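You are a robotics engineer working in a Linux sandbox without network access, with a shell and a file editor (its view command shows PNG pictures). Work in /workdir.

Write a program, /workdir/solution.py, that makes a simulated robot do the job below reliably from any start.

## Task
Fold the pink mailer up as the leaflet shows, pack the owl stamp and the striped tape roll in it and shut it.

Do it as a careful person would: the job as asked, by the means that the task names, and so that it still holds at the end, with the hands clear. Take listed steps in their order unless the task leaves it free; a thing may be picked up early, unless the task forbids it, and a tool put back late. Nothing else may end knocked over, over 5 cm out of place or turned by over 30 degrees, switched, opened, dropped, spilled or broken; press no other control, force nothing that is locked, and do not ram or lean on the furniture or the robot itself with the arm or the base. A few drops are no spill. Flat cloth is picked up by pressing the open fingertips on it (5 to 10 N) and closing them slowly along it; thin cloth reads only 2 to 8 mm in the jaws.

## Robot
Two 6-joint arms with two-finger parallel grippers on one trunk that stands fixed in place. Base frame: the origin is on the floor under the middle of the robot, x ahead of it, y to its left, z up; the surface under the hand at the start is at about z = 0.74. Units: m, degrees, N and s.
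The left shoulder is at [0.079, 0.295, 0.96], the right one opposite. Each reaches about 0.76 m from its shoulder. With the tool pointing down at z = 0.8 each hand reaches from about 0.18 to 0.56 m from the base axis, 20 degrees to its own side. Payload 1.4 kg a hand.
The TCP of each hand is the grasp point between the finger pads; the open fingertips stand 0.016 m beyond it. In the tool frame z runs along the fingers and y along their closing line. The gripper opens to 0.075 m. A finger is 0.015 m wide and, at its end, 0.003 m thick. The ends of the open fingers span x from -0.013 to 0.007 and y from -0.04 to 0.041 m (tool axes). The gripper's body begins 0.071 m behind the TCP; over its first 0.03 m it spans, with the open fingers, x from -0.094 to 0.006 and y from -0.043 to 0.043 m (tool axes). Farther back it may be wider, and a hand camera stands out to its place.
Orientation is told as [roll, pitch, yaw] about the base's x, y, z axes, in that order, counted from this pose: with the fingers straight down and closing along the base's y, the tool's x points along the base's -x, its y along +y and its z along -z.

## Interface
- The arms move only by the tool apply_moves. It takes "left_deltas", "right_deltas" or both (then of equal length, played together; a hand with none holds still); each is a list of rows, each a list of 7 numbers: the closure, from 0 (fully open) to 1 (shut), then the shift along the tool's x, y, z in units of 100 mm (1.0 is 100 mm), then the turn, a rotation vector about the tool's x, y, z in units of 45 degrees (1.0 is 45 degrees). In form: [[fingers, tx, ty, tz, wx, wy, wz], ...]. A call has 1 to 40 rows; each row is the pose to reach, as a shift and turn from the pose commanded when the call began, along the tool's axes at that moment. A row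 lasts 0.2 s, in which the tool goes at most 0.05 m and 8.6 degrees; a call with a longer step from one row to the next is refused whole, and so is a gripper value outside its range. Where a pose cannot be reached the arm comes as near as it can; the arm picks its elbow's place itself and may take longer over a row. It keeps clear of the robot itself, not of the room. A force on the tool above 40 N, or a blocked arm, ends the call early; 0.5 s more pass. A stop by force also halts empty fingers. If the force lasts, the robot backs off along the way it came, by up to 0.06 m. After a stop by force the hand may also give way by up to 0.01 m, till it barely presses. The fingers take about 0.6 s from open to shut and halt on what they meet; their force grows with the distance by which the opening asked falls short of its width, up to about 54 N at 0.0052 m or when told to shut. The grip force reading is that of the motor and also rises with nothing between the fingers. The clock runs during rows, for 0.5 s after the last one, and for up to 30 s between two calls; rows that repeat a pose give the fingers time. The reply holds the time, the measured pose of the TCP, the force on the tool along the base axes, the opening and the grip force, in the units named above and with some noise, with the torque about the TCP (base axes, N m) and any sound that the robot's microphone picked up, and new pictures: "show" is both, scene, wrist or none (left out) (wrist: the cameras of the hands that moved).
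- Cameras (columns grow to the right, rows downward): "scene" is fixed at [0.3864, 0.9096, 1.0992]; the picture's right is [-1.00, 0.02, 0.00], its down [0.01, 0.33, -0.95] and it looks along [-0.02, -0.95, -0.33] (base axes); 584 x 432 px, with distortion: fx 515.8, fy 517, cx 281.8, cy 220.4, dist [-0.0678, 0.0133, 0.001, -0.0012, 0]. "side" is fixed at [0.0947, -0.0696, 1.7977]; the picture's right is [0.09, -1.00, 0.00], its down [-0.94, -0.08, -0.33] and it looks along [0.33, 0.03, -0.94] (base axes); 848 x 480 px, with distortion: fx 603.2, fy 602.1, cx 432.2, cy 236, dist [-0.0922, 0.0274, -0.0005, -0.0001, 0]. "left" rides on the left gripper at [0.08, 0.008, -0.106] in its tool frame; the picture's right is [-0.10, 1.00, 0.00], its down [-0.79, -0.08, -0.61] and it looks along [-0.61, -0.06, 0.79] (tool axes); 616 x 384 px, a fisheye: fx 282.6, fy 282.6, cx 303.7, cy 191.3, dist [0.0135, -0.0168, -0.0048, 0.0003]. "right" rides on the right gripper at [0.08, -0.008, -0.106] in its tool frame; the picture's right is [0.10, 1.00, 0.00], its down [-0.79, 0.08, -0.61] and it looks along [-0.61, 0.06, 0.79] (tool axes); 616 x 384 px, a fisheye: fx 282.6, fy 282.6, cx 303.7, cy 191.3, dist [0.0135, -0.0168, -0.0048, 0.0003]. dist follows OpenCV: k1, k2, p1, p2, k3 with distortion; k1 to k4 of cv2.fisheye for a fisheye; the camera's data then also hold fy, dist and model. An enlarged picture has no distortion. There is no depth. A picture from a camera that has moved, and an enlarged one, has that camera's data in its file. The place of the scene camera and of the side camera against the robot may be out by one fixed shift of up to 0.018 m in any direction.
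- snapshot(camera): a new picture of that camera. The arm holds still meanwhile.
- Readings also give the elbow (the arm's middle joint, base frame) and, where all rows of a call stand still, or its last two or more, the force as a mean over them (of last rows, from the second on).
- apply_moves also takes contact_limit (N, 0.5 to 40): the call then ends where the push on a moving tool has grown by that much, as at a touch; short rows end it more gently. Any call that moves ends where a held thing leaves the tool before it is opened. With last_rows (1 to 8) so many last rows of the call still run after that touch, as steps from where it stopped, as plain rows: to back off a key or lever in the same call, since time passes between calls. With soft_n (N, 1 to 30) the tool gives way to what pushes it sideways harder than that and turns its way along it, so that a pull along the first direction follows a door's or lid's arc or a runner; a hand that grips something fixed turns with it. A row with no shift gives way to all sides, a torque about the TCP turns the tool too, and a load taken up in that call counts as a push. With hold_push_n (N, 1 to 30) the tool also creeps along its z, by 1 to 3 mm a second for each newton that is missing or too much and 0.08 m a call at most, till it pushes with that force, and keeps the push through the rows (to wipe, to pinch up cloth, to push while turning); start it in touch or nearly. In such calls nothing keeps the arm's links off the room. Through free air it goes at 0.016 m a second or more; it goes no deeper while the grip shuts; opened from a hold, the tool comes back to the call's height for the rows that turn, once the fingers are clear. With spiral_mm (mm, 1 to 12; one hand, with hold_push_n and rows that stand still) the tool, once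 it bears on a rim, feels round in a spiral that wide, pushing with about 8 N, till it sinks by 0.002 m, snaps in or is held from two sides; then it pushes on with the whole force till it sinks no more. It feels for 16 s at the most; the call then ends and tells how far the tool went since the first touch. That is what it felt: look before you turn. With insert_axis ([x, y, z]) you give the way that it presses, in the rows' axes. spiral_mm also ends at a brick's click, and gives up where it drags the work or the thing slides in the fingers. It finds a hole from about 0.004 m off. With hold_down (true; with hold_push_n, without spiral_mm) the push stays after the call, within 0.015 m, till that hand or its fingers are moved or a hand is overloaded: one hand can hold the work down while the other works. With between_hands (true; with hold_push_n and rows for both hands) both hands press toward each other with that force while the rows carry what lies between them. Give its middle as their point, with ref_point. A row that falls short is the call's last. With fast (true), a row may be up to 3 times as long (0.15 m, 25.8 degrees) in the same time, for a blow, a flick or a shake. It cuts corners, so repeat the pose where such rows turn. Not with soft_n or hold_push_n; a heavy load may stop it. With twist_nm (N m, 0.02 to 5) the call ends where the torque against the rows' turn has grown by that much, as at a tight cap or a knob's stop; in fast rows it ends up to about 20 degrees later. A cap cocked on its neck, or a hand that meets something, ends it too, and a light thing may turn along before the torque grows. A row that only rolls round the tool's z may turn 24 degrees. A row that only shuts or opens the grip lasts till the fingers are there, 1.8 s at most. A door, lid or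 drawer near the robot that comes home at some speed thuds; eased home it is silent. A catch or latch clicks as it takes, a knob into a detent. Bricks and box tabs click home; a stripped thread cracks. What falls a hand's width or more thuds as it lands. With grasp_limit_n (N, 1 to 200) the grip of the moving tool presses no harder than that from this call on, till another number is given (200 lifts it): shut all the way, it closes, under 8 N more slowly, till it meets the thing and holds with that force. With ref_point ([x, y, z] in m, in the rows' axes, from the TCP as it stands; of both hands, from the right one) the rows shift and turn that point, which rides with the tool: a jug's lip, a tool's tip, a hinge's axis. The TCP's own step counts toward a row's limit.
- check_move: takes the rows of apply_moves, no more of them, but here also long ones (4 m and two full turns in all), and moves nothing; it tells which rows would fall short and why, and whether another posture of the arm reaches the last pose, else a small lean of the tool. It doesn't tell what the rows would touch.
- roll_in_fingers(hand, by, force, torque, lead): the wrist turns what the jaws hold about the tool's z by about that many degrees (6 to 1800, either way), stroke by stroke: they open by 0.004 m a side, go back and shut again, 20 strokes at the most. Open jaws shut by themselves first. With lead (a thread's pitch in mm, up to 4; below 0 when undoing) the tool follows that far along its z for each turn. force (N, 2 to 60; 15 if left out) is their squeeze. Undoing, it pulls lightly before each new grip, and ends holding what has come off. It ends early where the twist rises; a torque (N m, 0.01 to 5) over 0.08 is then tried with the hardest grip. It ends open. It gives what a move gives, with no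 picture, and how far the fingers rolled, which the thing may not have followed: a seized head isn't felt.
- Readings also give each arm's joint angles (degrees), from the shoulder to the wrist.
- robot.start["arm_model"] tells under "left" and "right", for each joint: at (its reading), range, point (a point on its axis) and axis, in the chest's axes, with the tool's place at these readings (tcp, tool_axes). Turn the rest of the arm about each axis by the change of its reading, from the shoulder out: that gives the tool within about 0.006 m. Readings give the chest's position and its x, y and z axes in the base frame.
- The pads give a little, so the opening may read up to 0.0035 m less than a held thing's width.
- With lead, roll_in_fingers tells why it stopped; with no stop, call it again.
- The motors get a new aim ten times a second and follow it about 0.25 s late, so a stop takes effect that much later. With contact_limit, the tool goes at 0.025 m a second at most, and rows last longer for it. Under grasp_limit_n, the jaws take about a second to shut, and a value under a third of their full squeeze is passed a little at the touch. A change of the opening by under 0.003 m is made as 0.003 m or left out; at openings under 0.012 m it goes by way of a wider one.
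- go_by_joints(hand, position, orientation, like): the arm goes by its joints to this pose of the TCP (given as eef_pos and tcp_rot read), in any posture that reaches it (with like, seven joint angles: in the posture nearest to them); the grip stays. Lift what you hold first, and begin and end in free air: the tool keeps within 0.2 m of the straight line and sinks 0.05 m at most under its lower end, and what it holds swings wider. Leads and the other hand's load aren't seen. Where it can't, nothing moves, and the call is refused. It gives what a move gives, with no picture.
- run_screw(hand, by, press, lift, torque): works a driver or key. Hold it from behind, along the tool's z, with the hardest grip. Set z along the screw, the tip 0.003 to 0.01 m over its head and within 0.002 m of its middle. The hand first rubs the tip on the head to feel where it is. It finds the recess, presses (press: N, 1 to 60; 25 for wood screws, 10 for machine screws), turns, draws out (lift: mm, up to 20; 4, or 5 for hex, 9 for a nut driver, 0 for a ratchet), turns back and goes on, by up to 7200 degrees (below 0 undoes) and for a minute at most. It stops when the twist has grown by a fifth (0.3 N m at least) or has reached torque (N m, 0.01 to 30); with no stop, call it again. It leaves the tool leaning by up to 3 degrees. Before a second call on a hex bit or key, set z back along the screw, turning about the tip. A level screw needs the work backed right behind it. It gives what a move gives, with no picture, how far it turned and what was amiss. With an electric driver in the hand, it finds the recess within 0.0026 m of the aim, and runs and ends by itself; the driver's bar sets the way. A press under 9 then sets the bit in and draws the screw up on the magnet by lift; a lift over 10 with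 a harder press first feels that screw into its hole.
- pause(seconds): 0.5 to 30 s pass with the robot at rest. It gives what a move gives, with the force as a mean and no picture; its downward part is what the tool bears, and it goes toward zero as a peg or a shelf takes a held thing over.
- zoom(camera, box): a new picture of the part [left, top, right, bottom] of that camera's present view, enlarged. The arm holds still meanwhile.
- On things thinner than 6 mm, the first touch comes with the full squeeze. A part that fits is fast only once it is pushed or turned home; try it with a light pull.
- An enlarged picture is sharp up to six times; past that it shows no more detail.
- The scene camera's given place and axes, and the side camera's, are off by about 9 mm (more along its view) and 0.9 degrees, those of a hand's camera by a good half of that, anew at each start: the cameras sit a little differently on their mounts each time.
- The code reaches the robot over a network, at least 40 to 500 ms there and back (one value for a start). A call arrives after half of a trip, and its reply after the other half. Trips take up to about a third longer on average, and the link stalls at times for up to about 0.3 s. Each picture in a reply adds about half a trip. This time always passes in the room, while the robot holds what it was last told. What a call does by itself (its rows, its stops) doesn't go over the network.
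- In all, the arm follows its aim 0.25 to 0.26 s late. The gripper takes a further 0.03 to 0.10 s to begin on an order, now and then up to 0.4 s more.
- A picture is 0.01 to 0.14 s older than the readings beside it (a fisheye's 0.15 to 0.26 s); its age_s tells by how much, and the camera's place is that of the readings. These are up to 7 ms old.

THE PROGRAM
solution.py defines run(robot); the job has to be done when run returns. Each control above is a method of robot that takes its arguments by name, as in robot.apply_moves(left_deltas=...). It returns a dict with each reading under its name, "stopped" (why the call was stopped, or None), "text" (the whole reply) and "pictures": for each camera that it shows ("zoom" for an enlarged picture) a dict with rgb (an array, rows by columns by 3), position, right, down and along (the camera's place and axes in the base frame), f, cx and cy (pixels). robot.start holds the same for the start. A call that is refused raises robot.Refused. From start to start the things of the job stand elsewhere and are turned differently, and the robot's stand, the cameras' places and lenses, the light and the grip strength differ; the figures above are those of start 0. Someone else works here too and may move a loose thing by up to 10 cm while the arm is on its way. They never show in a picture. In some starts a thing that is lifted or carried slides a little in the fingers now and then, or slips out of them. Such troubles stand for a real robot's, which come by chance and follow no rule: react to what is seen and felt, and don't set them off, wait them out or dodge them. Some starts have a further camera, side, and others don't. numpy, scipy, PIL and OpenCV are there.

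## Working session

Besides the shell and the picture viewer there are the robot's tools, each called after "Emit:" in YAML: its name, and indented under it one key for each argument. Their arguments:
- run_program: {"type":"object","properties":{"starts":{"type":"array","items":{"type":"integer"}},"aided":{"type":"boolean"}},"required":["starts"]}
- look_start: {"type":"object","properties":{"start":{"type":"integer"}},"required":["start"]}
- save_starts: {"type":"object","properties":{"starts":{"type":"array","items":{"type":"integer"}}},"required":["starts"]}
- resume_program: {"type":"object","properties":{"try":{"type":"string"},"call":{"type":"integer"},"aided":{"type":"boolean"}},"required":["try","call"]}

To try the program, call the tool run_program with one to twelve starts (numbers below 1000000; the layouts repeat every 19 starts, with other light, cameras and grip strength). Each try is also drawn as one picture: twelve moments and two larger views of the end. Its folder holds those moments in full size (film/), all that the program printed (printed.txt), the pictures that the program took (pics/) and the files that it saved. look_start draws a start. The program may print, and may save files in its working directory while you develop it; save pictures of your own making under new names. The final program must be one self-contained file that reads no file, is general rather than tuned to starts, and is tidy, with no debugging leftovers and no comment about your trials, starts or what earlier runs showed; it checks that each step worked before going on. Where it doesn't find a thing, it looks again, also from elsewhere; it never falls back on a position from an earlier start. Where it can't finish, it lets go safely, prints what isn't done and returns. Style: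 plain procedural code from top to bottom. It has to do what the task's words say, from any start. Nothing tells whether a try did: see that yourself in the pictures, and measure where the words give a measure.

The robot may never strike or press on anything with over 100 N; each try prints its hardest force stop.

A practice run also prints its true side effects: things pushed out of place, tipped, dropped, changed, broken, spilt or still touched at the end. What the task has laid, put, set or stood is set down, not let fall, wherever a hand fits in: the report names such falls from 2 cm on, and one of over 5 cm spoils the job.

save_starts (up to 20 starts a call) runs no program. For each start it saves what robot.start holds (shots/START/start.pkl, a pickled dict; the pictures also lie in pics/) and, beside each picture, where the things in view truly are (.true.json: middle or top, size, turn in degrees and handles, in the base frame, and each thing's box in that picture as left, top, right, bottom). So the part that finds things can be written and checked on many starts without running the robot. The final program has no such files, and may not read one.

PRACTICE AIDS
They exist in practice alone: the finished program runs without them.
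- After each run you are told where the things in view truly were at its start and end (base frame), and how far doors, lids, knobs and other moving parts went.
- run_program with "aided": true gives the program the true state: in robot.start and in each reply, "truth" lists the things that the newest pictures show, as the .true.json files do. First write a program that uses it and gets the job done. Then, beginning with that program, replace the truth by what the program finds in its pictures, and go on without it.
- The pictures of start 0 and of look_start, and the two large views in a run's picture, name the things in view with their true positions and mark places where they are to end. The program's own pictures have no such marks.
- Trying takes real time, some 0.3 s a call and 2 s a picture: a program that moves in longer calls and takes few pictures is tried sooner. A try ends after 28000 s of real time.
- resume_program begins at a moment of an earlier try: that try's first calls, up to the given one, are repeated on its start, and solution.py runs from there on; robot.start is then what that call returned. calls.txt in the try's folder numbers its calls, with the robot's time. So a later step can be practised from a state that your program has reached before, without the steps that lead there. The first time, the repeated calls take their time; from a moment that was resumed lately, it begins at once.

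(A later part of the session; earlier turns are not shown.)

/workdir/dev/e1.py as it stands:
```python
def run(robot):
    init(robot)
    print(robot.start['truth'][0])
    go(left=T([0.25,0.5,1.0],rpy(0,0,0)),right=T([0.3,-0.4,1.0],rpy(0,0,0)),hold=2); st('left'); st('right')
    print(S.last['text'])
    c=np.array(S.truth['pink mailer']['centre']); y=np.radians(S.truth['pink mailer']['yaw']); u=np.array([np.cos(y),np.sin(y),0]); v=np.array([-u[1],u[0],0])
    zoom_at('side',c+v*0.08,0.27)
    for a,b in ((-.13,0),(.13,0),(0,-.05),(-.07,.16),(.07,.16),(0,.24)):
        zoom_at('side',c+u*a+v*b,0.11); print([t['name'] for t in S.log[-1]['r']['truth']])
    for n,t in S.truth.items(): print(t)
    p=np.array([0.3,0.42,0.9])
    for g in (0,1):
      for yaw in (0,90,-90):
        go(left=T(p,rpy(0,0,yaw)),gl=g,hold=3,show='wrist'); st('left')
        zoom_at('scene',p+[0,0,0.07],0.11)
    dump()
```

```bash
cd /workdir/dev/n; cat ops.py
```

```text
# ---------------------------------------------------------------- handling the card

CARD = 2 * HALF
CREASE_STIFFNESS = 1.9
LEANS = range(-30, 41, 10)
PARKED = {'left': np.array([-80, -5, 85, 80, 90, -85.]), 'right': np.array([-32, -5, 85, 80, 90, -85.])}


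def park(h):
    travel(h, PARKED[h], 0.)


def look(*cameras, **where):
    return observe([picture(name, **where) for name in cameras if name in HANDS or name in S.fixed])


def approach(o):
    """Brings a hand to the first waypoint of an option, has it look from there and lays the waypoints out anew."""
    other = OTHER[o.hand]
    go_line(o)  #D
    if not S.holding[other] and arm_room(o.balls, balls_now(other)[:1]) < 0.03:
        park(other)
    travel(o.hand, o.ways[0])
    look(o.hand)
    o.ways = o.again()[0] or o.ways


def crease(name):
    """A flap's hinge, the way it points when unfolded, the way it rises and its axis, in the mailer's frame."""
    p = PANELS[name]
    M = panel_frames(np.eye(4), S.angles)[p.parent]
    return apply(M, p.hinge), M[:3, :3] @ p.out, M[:3, 2], M[:3, :3] @ p.axis


def kept(angle):
    """The fold that a crease keeps after it was bent this far."""
    return 0.575 * max(angle - 9, 0)


def moment(name, angle):
    """What it takes to hold a crease at this angle."""
    if name == 'front wall':
        return 0.22 * ramp(angle - S.angles[name], 0, 12)
    return CREASE_STIFFNESS * PANELS[name].width * np.radians(max(0, angle - max(S.angles[name], kept(angle))))


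def grip_for(gap):
    return float(np.clip(1 - gap / (2 * HALF_OPEN), 0, 1))


def press_ways(spot, across, grip, sign, lean, force):
    """Two fingertips come down on flat card and press it."""
    R = frame(rot(across, lean) @ -UP, sign * np.cross(across, UP))
    tip = corner(R, -UP) * [1, 0, 1]
    ways = [way(spot + z * UP, R, grip, tip) for z in (0.05, 0.012, CARD)]
    return ways + [pushing(ways[-1], -force * UP)], abs(lean) * 1e-4


def clamp_ways(name, spot, sign, lean, force, most=180):
    """The fingers take an upright panel by its faces, from above, and press it down."""
    hinge, out, up, axis = crease(name)
    along, normal = rot(axis, S.angles[name]) @ out, rot(axis, S.angles[name]) @ up
    R = frame(rot(normal, lean) @ -along, sign * axis)
    place = hinge + spot + (PANELS[name].length - 0.023) * along
    ways = [way(place + z * along, R, 0.55) for z in (0.05, 0.034, 0)] + [way(place, R, 1.), way(place, R, 1., force=-force * along)]
    back = rot(axis, min(0, most - S.angles[name]))
    return ways + [way(hinge + back @ (place - hinge), back @ R, 1., force=-force * along - 0.4 * min(8, max(0, S.angles[name] - most)) * normal)], abs(lean) * 1.2e-4


def clamps(name, spots, force, *swept, most=180):
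    return options(clamp_ways, product([name], spots, (1, -1), range(-60, 61, 15), [force], [most]), obstacles([name], *swept), card_points([name]))


def hold(o):
    approach(o)
    settle(o.hand, o.ways[1], 0.002)
    follow(0.005, rest=1, **{o.hand: o.ways[2:]})
    S.holding[o.hand] = o.ways[-2::-1]
    line('hold', o.hand, o.ways[1].point)  #D


def let_go(h):
    ways, S.holding[h] = S.holding[h], None
    follow(0.01, **{h: ways})


def carry_ways(name, spot, sign, lean, path):
    ways, cost = clamp_ways(name, spot, sign, lean, 0)
    held, path = ways[3], [np.linalg.inv(S.box) @ M for M in path]

    def at(M, w):
        return way(apply(M @ w.pose, w.point), M[:3, :3] @ w.pose[:3, :3], w.grip)

    return ways[:4] + [at(M, held) for M in path] + [at(path[-1], w) for w in ways[2::-1]], cost


def carry(handles, places):
    """Slides the mailer through some places by an upright panel."""
    path, found = [S.box], []
    for place in places:
        begin, n = path[-1], 1 + int(np.divide(apart(path[-1], place), [0.02, 8]).max())
        path += [blend(begin, place, (i + 1) / n) for i in range(n)]
    for name, spot in handles:
        near = obstacles([name])
        for o in options(carry_ways, product([name], [spot], (1, -1), range(-30, 31, 15), [path]), obstacles(PANELS)):
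            o.room = min(o.room, thing_room(o.balls[:4], near, PAST_TIPS) + 0.006)
            found.append(o)
    o = best(found)
    approach(o)
    h, ways = o.hand, o.ways
    settle(h, ways[1], 0.002)
    follow(0.006, rest=1, **{h: ways[2:4]})
    before = true_pose(h)
    follow(0.008, 3, **{h: ways[4:-3]})
    settle(h, ways[-4], 0.003)
    after = true_pose(h)
    line('carried', h, TIP)  #D
    follow(0.01, **{h: ways[-3:]})
    R = rotv(logr(after[:3, :3] @ before[:3, :3].T) * UP)
    S.box = T((apply(after, TIP) - R @ apply(before, TIP)) * [1, 1, 0], R) @ S.box
    print('  box by hand', S.box[:2, 3].round(3), np.degrees(logr(S.box[:3, :3]))[2].round(1))  #D
    S.tb = tbox()  #D
    loosen(0.006, 3)
    look(h, 'scene')


def flip_ways(name, spot, sign, lean, behind, turn=45, press=17):
    hinge, out, _, axis = crease(name)
    span = PANELS[name].length + behind
    grip = grip_for(span + 0.005)
    R = rot(axis, -np.degrees(CARD / span) - 0.5) @ frame(rot(out, lean) @ -UP, sign * axis)
    finger = -np.sign(R[:, 1] @ out)
    tip = np.array([corner(R, -UP)[0], finger * HALF_OPEN * (1 - grip), 0.016])
    place = hinge + spot - behind * out + HALF * UP
    ways = [way(place + z * UP, R, grip, tip) for z in (0.06, 0.005, -0.003)]
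    ways.append(way(place + 0.25 * span * out - 0.002 * UP, R, grip, tip - 0.25 * span * finger * V, -press * UP))
    tip = tip * [1, 0, 1] + finger * (span / 2 + 0.001) * V
    ways += [way(place - 0.001 * out, rot(axis, a) @ R, grip, tip, -press * UP) for a in np.linspace(3, turn, 8)]
    return ways + [shifted(ways[-1], 0.04 * (UP - ways[-1].pose[:3, 2]))], abs(lean) * 1e-4


def flip(name, spots, behind=0.008, squeeze=11):
    """One finger presses behind a flat flap's crease, the other grips its edge, and the hand tips the flap up."""
    o = best(options(flip_ways, product([name], spots, (1, -1), LEANS, [behind]), obstacles()))
    approach(o)
    h, ways = o.hand, o.ways
    settle(h, ways[1])
    follow(0.003, rest=1, **{h: ways[2]})
    follow(0.005, rest=1, **{h: ways[3]})
    line('press', h, ways[1].point, h, ways[1].point * [1, -1, 1])  #D
    for w in ways[3:-1]:
        w.grip += 0.25
    follow(rest=1, limit=squeeze, **{h: ways[3]})
    follow(0.01, 3, **{h: ways[4:-1]})
    line('turn', h, ways[4].point)  #D
    R, wide = ways[-2].pose[:3, :3], min(S.last[h + '_opening'] / 2 + 0.004, HALF_OPEN)
    tip = ways[-2].point * [1, 0, 1] + np.sign(ways[-2].point[1]) * wide * V
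    free = way(in_box(h, tip - np.sign(tip[1]) * 0.004 * V), R, grip_for(2 * wide), tip)
    follow(rest=1, limit=200, **{h: pushing(free, -6 * UP)})
    follow(**{h: [shifted(free, z * UP) for z in (0.015, 0.06)]})
    line('off', h, tip)  #D


def sweep_ways(name, spot, tilt, lean, roll, end):
    """The shut fingers get under a raised flap, lift its edge with their side and push it over with their tip."""
    hinge, out, up, axis = crease(name)
    length, begin = PANELS[name].length, S.angles[name]
    R = frame(-up - np.tan(np.radians(tilt)) * out + np.tan(np.radians(lean)) * axis, -out) @ rot(UP, roll)
    tip = corner(np.eye(3), R.T @ rot(axis, 90 - tilt) @ up)
    shank = unit(np.array([0.0065 if tip[0] > 0.004 else tip[0] * 1.2, tip[1] * 2.2, 0]) - tip)
    rise = R @ shank
    steep = np.degrees(np.arctan2(rise @ up, rise @ out))
    floor = 0.002 + (R @ (tip - corner(R, -up))) @ up
    ways = []
    for a in np.linspace(begin, end, 2 + int((end - begin) / 8)):
        along, normal = rot(axis, a) @ out, rot(axis, a) @ up
        if a < steep:
            deep = np.clip((length * along @ up - floor) / (rise @ up), 0.003, 0.013)
            point, radius, push = tip + shank * deep, length, rot(axis, steep) @ up
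        else:
            point, radius, push = corner(R, normal), length - 0.013, normal
        ways.append(way(hinge + spot + radius * along - HALF * normal, R, 1., point, moment(name, a) / radius * push / (push @ normal)))
    ways = [shifted(ways[0], 0.02 * out + 0.035 * up), shifted(ways[0], 0.015 * out + 0.002 * up), *ways]
    return ways if steep < 70 else None, steep * 2e-4 + abs(lean) * 1e-4


def plan_sweep(name, spots, end, holds):
    choices = product([name], spots, (25, 35, 45), range(-30, 31, 15), range(-90, 91, 30), [end])
    swept = [card_points(carried(name), **{name: a}) for a in (70, 100, 130, 150, 165)]
    return best(options(sweep_ways, choices, obstacles(carried(name))),
                options(press_ways, [(*spot, sign, lean, 17) for spot, sign, lean in product(holds, (1, -1), range(-20, 21, 10))], obstacles((), *swept)))


def sweep(name, spots, end, holds):
    """Folds a raised flap far over while the other hand holds the blank down."""
    o, helper = plan_sweep(name, spots, end, holds)
    hold(helper)
    approach(o)
    h, ways = o.hand, o.ways
    settle(h, ways[1], 0.0015)
    track(h, ways[2:])
    if name == 'front wall':  #D
        hinge, out, up, axis = crease(name)  #D
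        w = ways[-1]; at = apply(w.pose, w.point) - hinge  #D
        for a in (5, 10, 15, 20, 25, 29):  #D
            follow(0.004, rest=1, **{h: way(hinge + rot(axis, a) @ at, w.pose[:3, :3], 1., w.point, min(12, 5 + a) * unit(-up - 0.35 * out))})  #D
            line('hard %s' % np.round((hinge + rot(axis, a) @ at) * 1000), h, w.point, helper.hand, TIP); print('    ', S.last[h + '_wrist_force'], S.last[helper.hand + '_wrist_force'])  #D
            if np.linalg.norm(push(h)) > 26: break  #D
        for _ in range(2):  #D
            note(S.robot.pause(seconds=15)); line('wait', h, w.point)  #D
    S.trim[h] *= 0
    back = [pushing(w, w.force * t) for w, t in zip(ways[::-1], np.linspace(1, 0, 1 + int((end - kept(end) + 12) / 8)))]
    hinge, out, up, axis = crease(name)
    follow(0.008, **{h: back + [shifted(back[-1], 0.015 * out + 0.01 * up), shifted(back[-1], 0.03 * out + 0.06 * up)]})
    expect(name, kept(end), 8)
    line('back', h, TIP)  #D
    let_go(helper.hand)
    look(h, 'scene')


def curl_ways(name, spot, radius, sign, lean):
    """One open finger takes a flap round its upright crease; then both pinch it against the panel that it hangs on."""
    hinge, out, up, axis = crease(name)
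    rising = axis * np.sign(axis @ UP)
    c, s = cs(lean)
    R = frame(-c * rising - s * out, sign * (c * out - s * rising))
    finger, ways = np.sign(R[:, 1] @ up), []
    ahead = R.T @ -out * 0.018 * np.tan(np.radians(max(0, 41 - lean))) * (sign > 0)
    for a in [*np.arange(S.angles[name], 150, 12), 158]:
        along, normal = rot(axis, a) @ out, rot(axis, a) @ up
        place = hinge + spot * rising + radius * along - HALF * normal
        grip = grip_for(radius + 0.018 if a < 100 else (place - hinge) @ up + HALF + 0.003 * ramp(a, 140, 100))
        push = moment(name, a) / radius * normal
        ways.append(way(place, R, grip, corner(R, normal, grip, finger) + ahead * ramp(a, 0, 25), push if a < 100 else (push @ out) * out))
    ways.append(way(hinge + spot * rising - radius * out + 0.003 * up, R, 1., corner(R, -out) * [1, 0, 1] + ahead))
    behind = shifted(ways[0], (0.018 * cs(min(S.angles[name], 0))[1] - 0.011) * up)
    return [shifted(behind, -0.03 * R[:, 2] - 0.015 * up), shifted(behind, -0.015 * R[:, 2] - 0.005 * up), behind, *ways], 0.3 * np.linalg.norm(ahead)


def plan_curl(name, spot, radius, held, holds, force):
    choices = [(name, spot, radius, sign, lean) for sign, lean in product((1, -1), range(0, 91, 15))]
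    swept = [card_points([name], **{name: a}) for a in (45, 90, 135, 172)]
    touched = [name, PANELS[name].parent, held]
    return best(options(curl_ways, choices, obstacles(touched), np.concatenate([card_points(touched), *swept])), clamps(held, holds, force, *swept, most=84 if held == 'front wall' else 180))


def curl(name, spot, radius, held, holds, force):
    """Folds a flap on an upright panel right over while the other hand steadies the panel."""
    o, helper = plan_curl(name, spot, radius, held, holds, force)
    hold(helper)
    look(helper.hand, 'scene')
    approach(o)
    h, ways = o.hand, o.ways
    follow(0.01, **{h: ways[1]})
    settle(h, ways[2], 0.002)
    track(h, ways[3:-1])
    follow(0.005, rest=3, **{h: ways[-1]})
    line('pinched', h, ways[-1].point, helper.hand, TIP)  #D
    S.trim[h] *= 0
    back = [pushing(w, NO_FORCE) for w in ways[-2:8:-1]]
    follow(0.008, **{h: back + [shifted(back[-1], -0.07 * back[-1].pose[:3, 2])]})
    expect(name, 100, 8)
    let_go(helper.hand)
    look(h, 'scene')


def raise_ways(side, lean, fold, end, press=9):
    """The hand takes a back ear and turns the back wall up by it."""
    ear = side + ' back ear'
    hinge, out, up, axis = crease(ear)
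    along, back = rot(axis, fold) @ out, np.cross(up, U)
    c, s = cs(lean)
    R = frame(-c * along - s * back, -back)
    place = hinge + 0.076 * back + 0.024 * along
    free = rot(axis, S.angles[ear]) @ out
    ways = [way(hinge + 0.076 * back + r * free, R, 0.5) for r in (0.07, 0.056)] + [way(place, R, 0.5), way(place, R, 1.)]
    hinge, out, up, axis = crease('back wall')
    for a in np.linspace(S.angles['back wall'], end, 10)[1:]:
        turn = rot(axis, a - S.angles['back wall'])
        pose = T(hinge - turn @ hinge, turn) @ ways[3].pose
        lever = np.interp(a, [50, 87], [0.06, moment('back wall', 87) / press])
        at = hinge + SIDE[side] * 0.085 * U - lever * V
        ways.append(way(at, pose[:3, :3], 1., apply(np.linalg.inv(pose), at), -moment('back wall', a) / lever * UP))
    return ways, 0.


def raisings(side, leans, end):
    moving = carried('back wall')
    found = options(raise_ways, product([side], leans, (100, 88, 76), [end]), obstacles(moving))
    raised = cKDTree(card_points(moving, **{'back wall': end}))
    for o in found:
        o.room = min(o.room, thing_room(o.balls[-1:], raised, PAST_HAND))
    return found


def raise_wall(o, end):
    approach(o)
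    h, ways = o.hand, o.ways
    settle(h, ways[1], 0.002)
    follow(0.005, rest=1, **{h: ways[2:4]})
    line('clamped', h, TIP)  #D
    follow(0.008, 3, rest=1, **{h: ways[4:]})
    line('raised %s' % np.round(apply(ways[-1].pose, TIP) * 1000), h, TIP)  #D
    expect('back wall', end, 4)


def free_ear(h):
    """Opens a hand where it stands and draws it back along its fingers."""
    S.trim[h] *= 0
    here = np.linalg.inv(S.box) @ true_pose(h)
    free = way(apply(here, TIP), here[:3, :3], S.grip[h])
    follow(0.005, **{h: free})
    free.grip = 0.5
    follow(0.008, **{h: [free, free, shifted(free, -0.035 * here[:3, 2]), shifted(free, -0.05 * here[:3, 2] + 0.01 * UP)]})
    S.holding[h] = None


def side_panels(side):
    return [side + k for k in (' outer wall', ' wall top', ' inner wall')]


# Stages of rolling a side: steps, the three folds, the finger's place on the inner wall, its push and the hand's tilt.
ROLL = [(2, 2, 9, 36, 0.047, 1.5, 45), (5, 48, 10, 36, 0.047, 1.2, 24), (4, 88, 3, 21, 0.008, 1.8, 20), (2, 92, 15, 36, 0.008, 9, 15),
        (6, 91, 102, 38, 0.010, 10, 9), (2, 90, 70, 27, 0.014, 4, 15), (2, 88, 64, 25, 0.05, 1.5, 15), (2, 90, 88, 32, 0.052, 2.8, 3),
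        (3, 90, 96, 61, 0.054, 2.8, -6), (2, 90, 79, 89, 0.054, 0, -3), (2, 90, 70, 110, 0.054, 0, 0)]
SCRAPE = 5
DOUBLE_WALL = (0.0098, 0.0094, 0.0101, 0.009)


def side_ways(side, spot, sign, lean, steepest):
    """One finger lifts a side flap and takes it over the ears; the other comes down outside, and both pinch the double wall."""
    names, (outer, _, inner) = side_panels(side), [PANELS[k] for k in side_panels(side)]
    out, axis = outer.out, outer.axis
    upright, ways = frame(rot(out, lean) @ -UP, sign * axis), []
    finger = -np.sign(upright[:, 1] @ out)
    stages = [np.array([*[S.angles[k] for k in names], 0.047, 0, 45])]
    for steps, *stage in ROLL:
        stages += list(np.linspace(stages[-1], stage, steps + 1)[1:])
    for *folds, radius, force, tilt in stages:
        M, total = panel_frames(np.eye(4), {**S.angles, **dict(zip(names, folds))})[names[2]], sum(folds)
        R, normal = rot(axis, -min(tilt, steepest)) @ upright, M[:3, 2]
        edge, shank = apply(M, inner.hinge + spot + inner.length * out - HALF * UP), unit([0, 0.2 * finger, -1])
        if R @ shank @ normal > 0 and total < 90:
            floor = 0.002 + R @ (corner(R, normal) - corner(R, -UP)) @ UP
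            place, along = edge, shank * np.clip((edge[2] - floor) / (R @ shank)[2], 0.003, inner.length - radius)
        else:
            place, along = edge - (inner.length - radius) * M[:3, :3] @ out, 0
        grip = grip_for((outer.hinge - place) @ out / abs(R[:, 1] @ out) + np.interp(total, [185, 205, 250, 270], [0.01, 0.003, 0.002, 0.002]))
        ways.append(way(place, R, grip, corner(R, normal, grip, finger) + along, force * (normal if total < 180 else normal * UP)))
    ways[-1].grip = grip_for(DOUBLE_WALL[0])
    ways.append(pushing(ways[-1], -9 * UP))
    return [shifted(ways[0], 0.02 * out + 0.035 * UP), shifted(ways[0], 0.018 * out + 0.002 * UP), *ways], abs(lean) * 5e-5


def side_options(side, **angles):
    choices = product([side], [k * V for k in (-0.028, -0.014, 0, 0.014)], (1, -1), range(-30, 31, 10), (30, 45))
    things = obstacles(side_panels(side) + [side + ' front ear', side + ' back ear'], **angles)
    return options(side_ways, choices, things)


def roll_side(o):
    approach(o)
    h, ways = o.hand, o.ways
    settle(h, ways[1], 0.0015)
    track(h, ways[2:-SCRAPE], 0.004)
    S.trim[h] *= 0.3
    S.clicks = 0
    for w in ways[-SCRAPE:-1]:
        follow(0.004, 3, rest=1, **{h: w})
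        line('scrape %s g%.1f' % (np.round(apply(w.pose, w.point) * 1000), S.last[h + '_grasp_force']), h, w.point)  #D
    seat_tab(h, ways[-1].pose[:3, :3])


def seat_tab(h, R):
    """The fingers slide down the loosely pinched double wall till its tab clicks into the slot."""
    S.trim[h] *= 0
    flat, low = in_box(h) * [1, 1, 0], corner(R, -UP)
    for i, gap in enumerate(DOUBLE_WALL):
        if i or in_box(h, low)[2] < 0.014:
            top = way(flat + 0.028 * UP, R, grip_for(0.016))
            follow(0.006, **{h: [way(in_box(h), R, top.grip), top]})
            follow(rest=2, **{h: way(flat + 0.028 * UP, R, grip_for(gap))})
        begin = in_box(h)[2]
        for force in (4, 7, 10, 13):
            follow(0.004, rest=1, **{h: way(flat + (begin - 0.007) * UP, R, grip_for(gap), force=-force * UP)})
            line('slide %.1f %d g%.1f' % (gap * 1000, force, S.last[h + '_grasp_force']), h, TIP)  #D
            if in_box(h)[2] < begin - 0.007:
                break
        follow(0.01, **{h: way(in_box(h), R, grip_for(gap), force=-2 * UP)})
        if S.clicks:
            break
    free = way(in_box(h), R, grip_for(0.024))
    follow(0.01, **{h: [free, free, shifted(free, 0.075 * UP)]})


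def top_presses(side):
    spots = [SIDE[side] * 0.083 * U + k * V + 0.064 * UP for k in (-0.025, 0, 0.02)]
    return options(press_ways, product(spots, [V], [0.75], (1, -1), (-10, 0, 10), [15]), obstacles(side_panels(side)))


def press_top(side):
    o = best(top_presses(side))
    hold(o)
    let_go(o.hand)
    for name in side_panels(side):
        expect(name, 90, 1)


def lower_ways(spot, roll, lean):
    """The side of the shut fingers slides down the tuck flap's edge and tips the lid; then their tip takes over."""
    slope, ways = rot(U, 50) @ UP, []
    flank = {0: 40, 90: 17, 180: 0}[abs(roll)]
    for angle in np.linspace(S.angles['lid'], 84, 11):
        frames = panel_frames(np.eye(4), {**S.angles, 'lid': angle})
        along = frames['lid'][:3, 1]
        R = rot(U, min(50 - flank, 100 - angle)) @ frame(rot(V, lean) @ -UP, V) @ rot(UP, roll)
        if along @ UP > slope @ UP:
            place = apply(frames['tuck flap'], spot + 0.2703 * V) - slope * np.interp(along @ UP, [slope @ UP, 1], [0.076, 0.025])
        else:
            place = apply(frames['lid'], spot + np.interp(angle, [50, 84], [0.193, 0.18]) * V)
        ways.append(way(place, R, 1., corner(R, -V), -1.5 * UP))
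    return [shifted(ways[0], 0.02 * V + 0.02 * UP), shifted(ways[0], 0.01 * V + 0.01 * UP), *ways], abs(lean) * 1e-4


TENT = [(90, 0), (87, 25), (84, 50), (80, 72), (73, 88), (64, 101), (54, 114), (60, 115), (66, 115)]


def tuck_ways(spot, sign, lean, arm=0.03):
    """Two fingertips bend the tuck flap over the front wall, pinch it into a roof with the lid and lead it in."""
    upright, ways = frame(rot(V, lean) @ -UP, sign * U), []
    finger = np.sign(upright[:, 1] @ V)
    begin = S.angles['lid'] + S.angles['back wall'] - 90
    for lid, tuck in [(a, 0) for a in np.linspace(begin, 80, 4)] + TENT:
        frames = panel_frames(np.eye(4), {**S.angles, 'lid': lid + 90 - S.angles['back wall'], 'tuck flap': tuck})
        on_lid, on_tuck = apply(frames['lid'], spot + (0.2135 - arm) * V), apply(frames['tuck flap'], spot + (0.2135 + arm) * V)
        span = on_lid - on_tuck
        R, grip = rot(U, np.degrees(np.arctan2(span @ UP, span @ V))) @ upright, grip_for(np.linalg.norm(span) - 0.002)
        point = np.array([corner(R, -UP)[0], finger * HALF_OPEN * (1 - grip), 0.016])
        ways.append(way(on_lid, R, grip, point, np.interp(len(ways), [0, 4, 6, 8, 10], [0, 4, 9, 6, 2]) * -UP))
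    for lid in (72, 80, 86, 92):
        frames = panel_frames(np.eye(4), {**S.angles, 'lid': lid + 90 - S.angles['back wall']})
        R, grip = rot(U, np.interp(lid, [66, 90], [10, -15])) @ upright, grip_for(0.05)
        point = np.array([corner(R, -UP)[0], finger * HALF_OPEN * (1 - grip), 0.016])
        ways.append(way(apply(frames['lid'], spot + (0.2135 - arm) * V), R, grip, point, -6 * UP))
    return [shifted(ways[0], -0.03 * ways[0].pose[:3, 2]), shifted(ways[0], -0.012 * ways[0].pose[:3, 2]), *ways], abs(lean) * 1e-4
```

```bash
cd /workdir/dev/n; cat dbg.py plans.py e1.py rs.py
```

```text
# ---------------------------------------------------------------- DEBUG
import pickle, time, base64, zlib
np.set_printoptions(formatter={'all':lambda x:'%g'%x},linewidth=200)
class D: said={}; marks={}; log={}; truth={}; k=0; cheat=True; calls=0; pics=True
_note=note
def note(r):
    _note(r); D.calls+=1
    for t in r.get('truth') or []: D.truth[t['name']]=t
    D.log[D.calls]=dict(r={k:v for k,v in r.items()},state=state())
    msg=[x for x in r['text'].split('\n') if not re.match(r'(time_s|stops so far|left_|right_|chest|(left|right) joints allow|zoom|picture|a new|the picture)',x)]
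    if any(msg) and 'left_eef_pos' in r and not r.get('pictures'): print('   MSG',D.calls,[m[:170] for m in msg])
    return r
def state(): return pickle.dumps({k:v for k,v in vars(S).items() if k not in ('robot','last','fixed','arm')})
def dump(): pickle.dump(D.log,open('log.pkl','wb')); pickle.dump(D.marks,open('marks.pkl','wb'))
def tang(): return {k:D.truth['pink mailer '+k]['now'] for k in HINGES if 'pink mailer '+k in D.truth}
def tbox():
    t=D.truth['pink mailer']; return T([*t['centre'][:2],TABLE],rot(UP,t['yaw']))
def short(k): return ''.join(w[0] for w in k.split())
def push(h):
    q=joints(h); M,ax,pt=fk(h,q); dq=np.radians(ik(h,S.command[h])[0]-ik(h,reading(h))[0])
    J=np.cross(ax[0],apply(M[0],TIP)-pt[0]); w=1/np.array([.5,.5,.5,.1,.1,.1])
    return S.box[:3,:3].T@np.linalg.lstsq(J*w[:,None],STIFFNESS*dq*w,rcond=None)[0]
def line(tag,*hp):
    s='%d %s t%.0f'%(D.calls,tag,S.last['time_s'])
    for h,p in zip(hp[::2],hp[1::2]): s+=' %s%s F%s o%.1f'%(h[0],np.round(in_box(h,p)*1000,1),np.round(push(h),1),S.last[h+'_opening']*1000)
    if 'pink mailer' in D.truth:
        t=D.truth['pink mailer']; s+=' box %.0f,%.0f,%g,%g'%(t['centre'][0]*1000,t['centre'][1]*1000,t['yaw'],t['tilt'])
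    now=tang(); every='MARK' in tag
    print(s,*['%s=%g'%(short(k),a) for k,a in now.items() if (abs(a)>0.9 if every else abs(a-D.said.get(k,0))>0.45)]); D.said.update({k:a for k,a in now.items() if every or abs(a-D.said.get(k,0))>0.45})
def draw(v,k=2):
    im=cv2.resize(v.pic['rgb'][:,:,::-1],None,fx=k,fy=k,interpolation=cv2.INTER_CUBIC); e=visible_edges(v,S.box,S.angles)
    if len(e.at):
        off,w=match_edges(v,e,3)
        for q,o,ww in zip(e.at,off,w): cv2.circle(im,tuple(((q+0.5)*k-0.5).round().astype(int)),1,(0,255,0) if ww>0 and abs(o)<1.5 else (255,0,0),-1)
    return im
def cheat():
    for k,a in tang().items():
        if abs(a-S.angles[k])>1: expect(k,a,1)
    e=np.linalg.inv(getattr(S,'tb',tbox()))@tbox(); S.tb=tbox()
    if apart(e,np.eye(4))[0]>0.006 or apart(e,np.eye(4))[1]>3: print('   box moved',np.round(e[:2,3]*1000,1),round(apart(e,np.eye(4))[1],1)); S.box=S.box@e; loosen(.003,1)
_observe=observe
def observe(views,*a,**kw):
    if D.cheat and D.truth: cheat()
    s=_observe(views,*a,**kw)
    if D.pics:
        for v in views: cv2.imwrite('v%03d_%s.jpg'%(D.calls,v.name),draw(v,2 if v.name in HANDS else 1))
    ta=tang(); bad=['%s:%.0f/%g'%(short(k),S.angles[k],ta[k]) for k in ta if abs(S.angles[k]-ta[k])>2.5]
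    line('see %s %.2f %s'%(','.join(v.name for v in views),s,' '.join(bad)))
    return s
def begin(robot):
    if 'SAVED' in globals():
        S.robot=robot; vars(S).update(pickle.loads(zlib.decompress(base64.b64decode(SAVED)))); S.fixed=S.fixed_meta; S.arm=S.arm_saved; D.truth=S.truth_saved; D.calls=SAVED_CALL-1; note(robot.start); return
    set_up(robot); S.box=np.eye(4); D.calls=-1; note(robot.start); S.arm_saved=S.arm
    S.fixed_meta={k:{**p,'rgb':np.zeros((*p['rgb'].shape[:2],0),np.uint8)} for k,p in S.fixed.items()}
    S.box=tbox(); S.room_points=np.array([[2.,0,0]])
    vs=[view_of(k,p,robot.start) for k,p in robot.start['pictures'].items()]
    observe([v for v in vs if v.name not in HANDS],(20,14,9,6,4,3))
    observe([v for v in vs if v.name in HANDS],(30,24,14,9,6,4,3))
def mark(name):
    S.truth_saved=D.truth; D.marks[name]=(D.calls,state()); del S.truth_saved; line('== MARK '+name+' cpu%.0f'%time.process_time())
def run(robot):
    begin(robot); names=[k for k,_ in STEPS]
    first=names.index(SAVED_MARK)+1 if 'SAVED' in globals() else 0
    try:
        for k,f in STEPS[first:]:
            f(); mark(k)
            if k==globals().get('STOP'): break
    except Trouble as e: print('TROUBLE',e)
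    finally: dump()
def go_line(o):
    print('  go',o.hand,'room %.0f/%.0f'%(o.room*1000,S.room*1000),aims(o.hand,o.ways)[0][2].round(),o.again.func.__name__,*[a if isinstance(a,str) else np.round(a,3) for a in o.again.args if not isinstance(a,list)])
EAR=0.0775
def ear_holds(s): return [(-s*u*U+0.083*V,a,0.6) for u in (0.,0.03) for a in (U,V)]
FRONT=('front wall',[k*U for k in (-.045,-.025,.025,.045)],134,[(u*U+0.032*V,U,0.6) for u in (-.04,0,.04)])
def ear_args(side): return (side+' front ear',0.0856,0.033,'front wall',[-SIDE[side]*k*U for k in (.022,.04)],12)
def wing_args(side): return (side+' lid wing',0.1745,0.038,'tuck flap',[-SIDE[side]*k*U for k in (0,.02,.04)],2)
def side_holds(done):
    outer=done+' outer wall'
    return clamps('front wall',[SIDE[done]*k*U for k in (.02,.045)],10)+options(clamp_ways,product([outer],[k*V for k in (-.02,0,.02)],(1,-1),range(-60,61,15),[10]),obstacles(side_panels(done)+[done+' front ear',done+' back ear']))
def first():
    for h in HANDS: park(h)
    look('left','right','scene')
def place(x,y,yaw,handles=[('left back ear',EAR*V)]): carry(handles,[T([x,y,TABLE],rot(UP,yaw))])
WALL=[('front wall',k*U) for k in (-.04,-.025,.025,.04)]
def r1(side):
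    swept=[card_points(carried('back wall'),**{'back wall':a}) for a in (30,60)]
    spots=[(-SIDE[side]*0.12*U+v*V,a,0.6,sign,lean,6) for v in (-.02,0.02) for a in (U,V) for sign in (1,-1) for lean in LEANS]
    o,helper=best(raisings(side,(5,20,35),60),options(press_ways,spots,obstacles((),*swept)))
    hold(helper); raise_wall(o,60); h=o.hand
    follow(0.008,3,**{h:o.ways[-2:7:-1]}); line('down',h,TIP); free_ear(h); expect('back wall',25,5); look(h,'scene')
def r2(side):
    R=raisings(side,(44,50,56),87); a=S.angles['back wall']; S.angles['back wall']=87
    w,o=best(side_options(OTHER[side]),R); S.angles['back wall']=a
    raise_wall(o,87); S.holding[o.hand]=True; let_go(w.hand); look(o.hand,'scene'); S.next=(w.hand,w.again.args)
def s1():
    h,args=S.next; o=options(side_ways,[('left',-0.014*V,-1,-25,30)],obstacles(PANELS),hands=[h])[0]; roll_side(o); look(h,'scene')
def seat():
    h=S.next[0]; here=np.linalg.inv(S.box)@true_pose(h); S.trim[h]*=0; R=here[:3,:3]; at=in_box(h)
    for gap in (0.0105,0.0098):
        follow(0.006,**{h:[way(at,R,grip_for(0.016)),way(at*[1,1,0]+0.03*UP,R,grip_for(0.016))]})
        follow(0.004,rest=2,**{h:way(at*[1,1,0]+0.03*UP,R,grip_for(gap))}); line('loose g%.1f'%S.last[h+'_grasp_force'],h,TIP)
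        for f in (4,8,12,15):
            follow(0.004,rest=1,**{h:way(at*[1,1,0]+0.02*UP,R,grip_for(gap),force=-f*UP)}); line('slide %d g%.1f'%(f,S.last[h+'_grasp_force']),h,TIP)
            if in_box(h)[2]<0.02: break
        follow(0.01,**{h:way(in_box(h),R,grip_for(gap),force=-2*UP)})
        follow(0.004,rest=1,**{h:way(in_box(h),R,grip_for(0.016))}); line('eased',h,TIP)
def top(side):
    for k,a in zip(side_panels(side),(90,75,105)): expect(k,a,2)
    spots=[(SIDE[side]*0.083*U+v*V+0.064*UP,V,0.75,sign,lean,15) for v in (-.02,0) for sign in (1,-1) for lean in (0,)]
    o=best(options(press_ways,spots,obstacles(side_panels(side)),hands=[S.next[0]])); print(arm_room(o.balls,balls_now(OTHER[o.hand])[:1])); hold(o); let_go(o.hand); line('pressed',o.hand,TIP)
def rel():
    h=S.next[0]; here=np.linalg.inv(S.box)@true_pose(h)
    for g in (0.7,): follow(rest=1,**{h:way(apply(here,TIP),here[:3,:3],g)}); line('open',h,TIP)
    follow(0.01,**{h:way(apply(here,TIP)+0.075*UP,here[:3,:3],0.7)}); line('up',h,TIP)
    look(h,'scene')
def rel2():
    h=OTHER[S.next[0]]; free_ear(h); look(h,'scene')
def s2(side):
    o,helper=best(side_options(side),side_holds(OTHER[side])); hold(helper); roll_side(o); let_go(helper.hand); [expect(k,a,2) for k,a in zip(side_panels(side),(90,80,100))]; look(o.hand,'scene')
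STEPS=[('first',first),('s2',None),
 ('place',lambda:place(.42,.10,-115)),
 ('fsw',lambda:sweep(*FRONT)),
 ('lea',lambda:curl(*ear_args('left'))),
 ('rea',lambda:curl(*ear_args('right'))),
 ('r1',lambda:r1('right')),
 ('r2',lambda:r2('right')),
 ('sd1',s1),('seat',None),('seat2',seat),('rel',rel),('top',lambda:top('left')),('rel2',rel2),('mv2',lambda:place(.385,.09,-92,WALL)),('sd2',lambda:s2('right')),('top2',lambda:press_top('right')),
]
# usage: rs.py exp.py [RUN mark] [stop]  -> builds solution.py (optionally for resume)
import sys,pickle,glob,zlib,base64,subprocess
a=sys.argv[1:]; subprocess.run(['./mk.sh',a[0]],cwd='/workdir/dev/n',check=True); add=''
if len(a)>=3 and a[1]!='-':
    d=sorted(glob.glob('/workdir/runs/'+a[1]+'*'))[-1]; c,s=pickle.load(open(d+'/marks.pkl','rb'))[a[2]]
    log=pickle.load(open(d+'/log.pkl','rb')); st=pickle.loads(s)
    last=[log[k]['r'] for k in sorted(log) if k<=c and 'left_eef_pos' in log[k]['r']]
    if last: st['last']={k:v for k,v in last[-1].items() if k not in('pictures','truth')}
    open('/tmp/resume_from','w').write(d)
    add+='SAVED=%r\nSAVED_CALL=%d\nSAVED_MARK=%r\n'%(base64.b64encode(zlib.compress(pickle.dumps(st))),c,a[2]); print(d.split('/')[-1],'call',c)
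if len(a)>=4: add+='STOP=%r\n'%a[3]
open('/workdir/solution.py','a').write(add)
```

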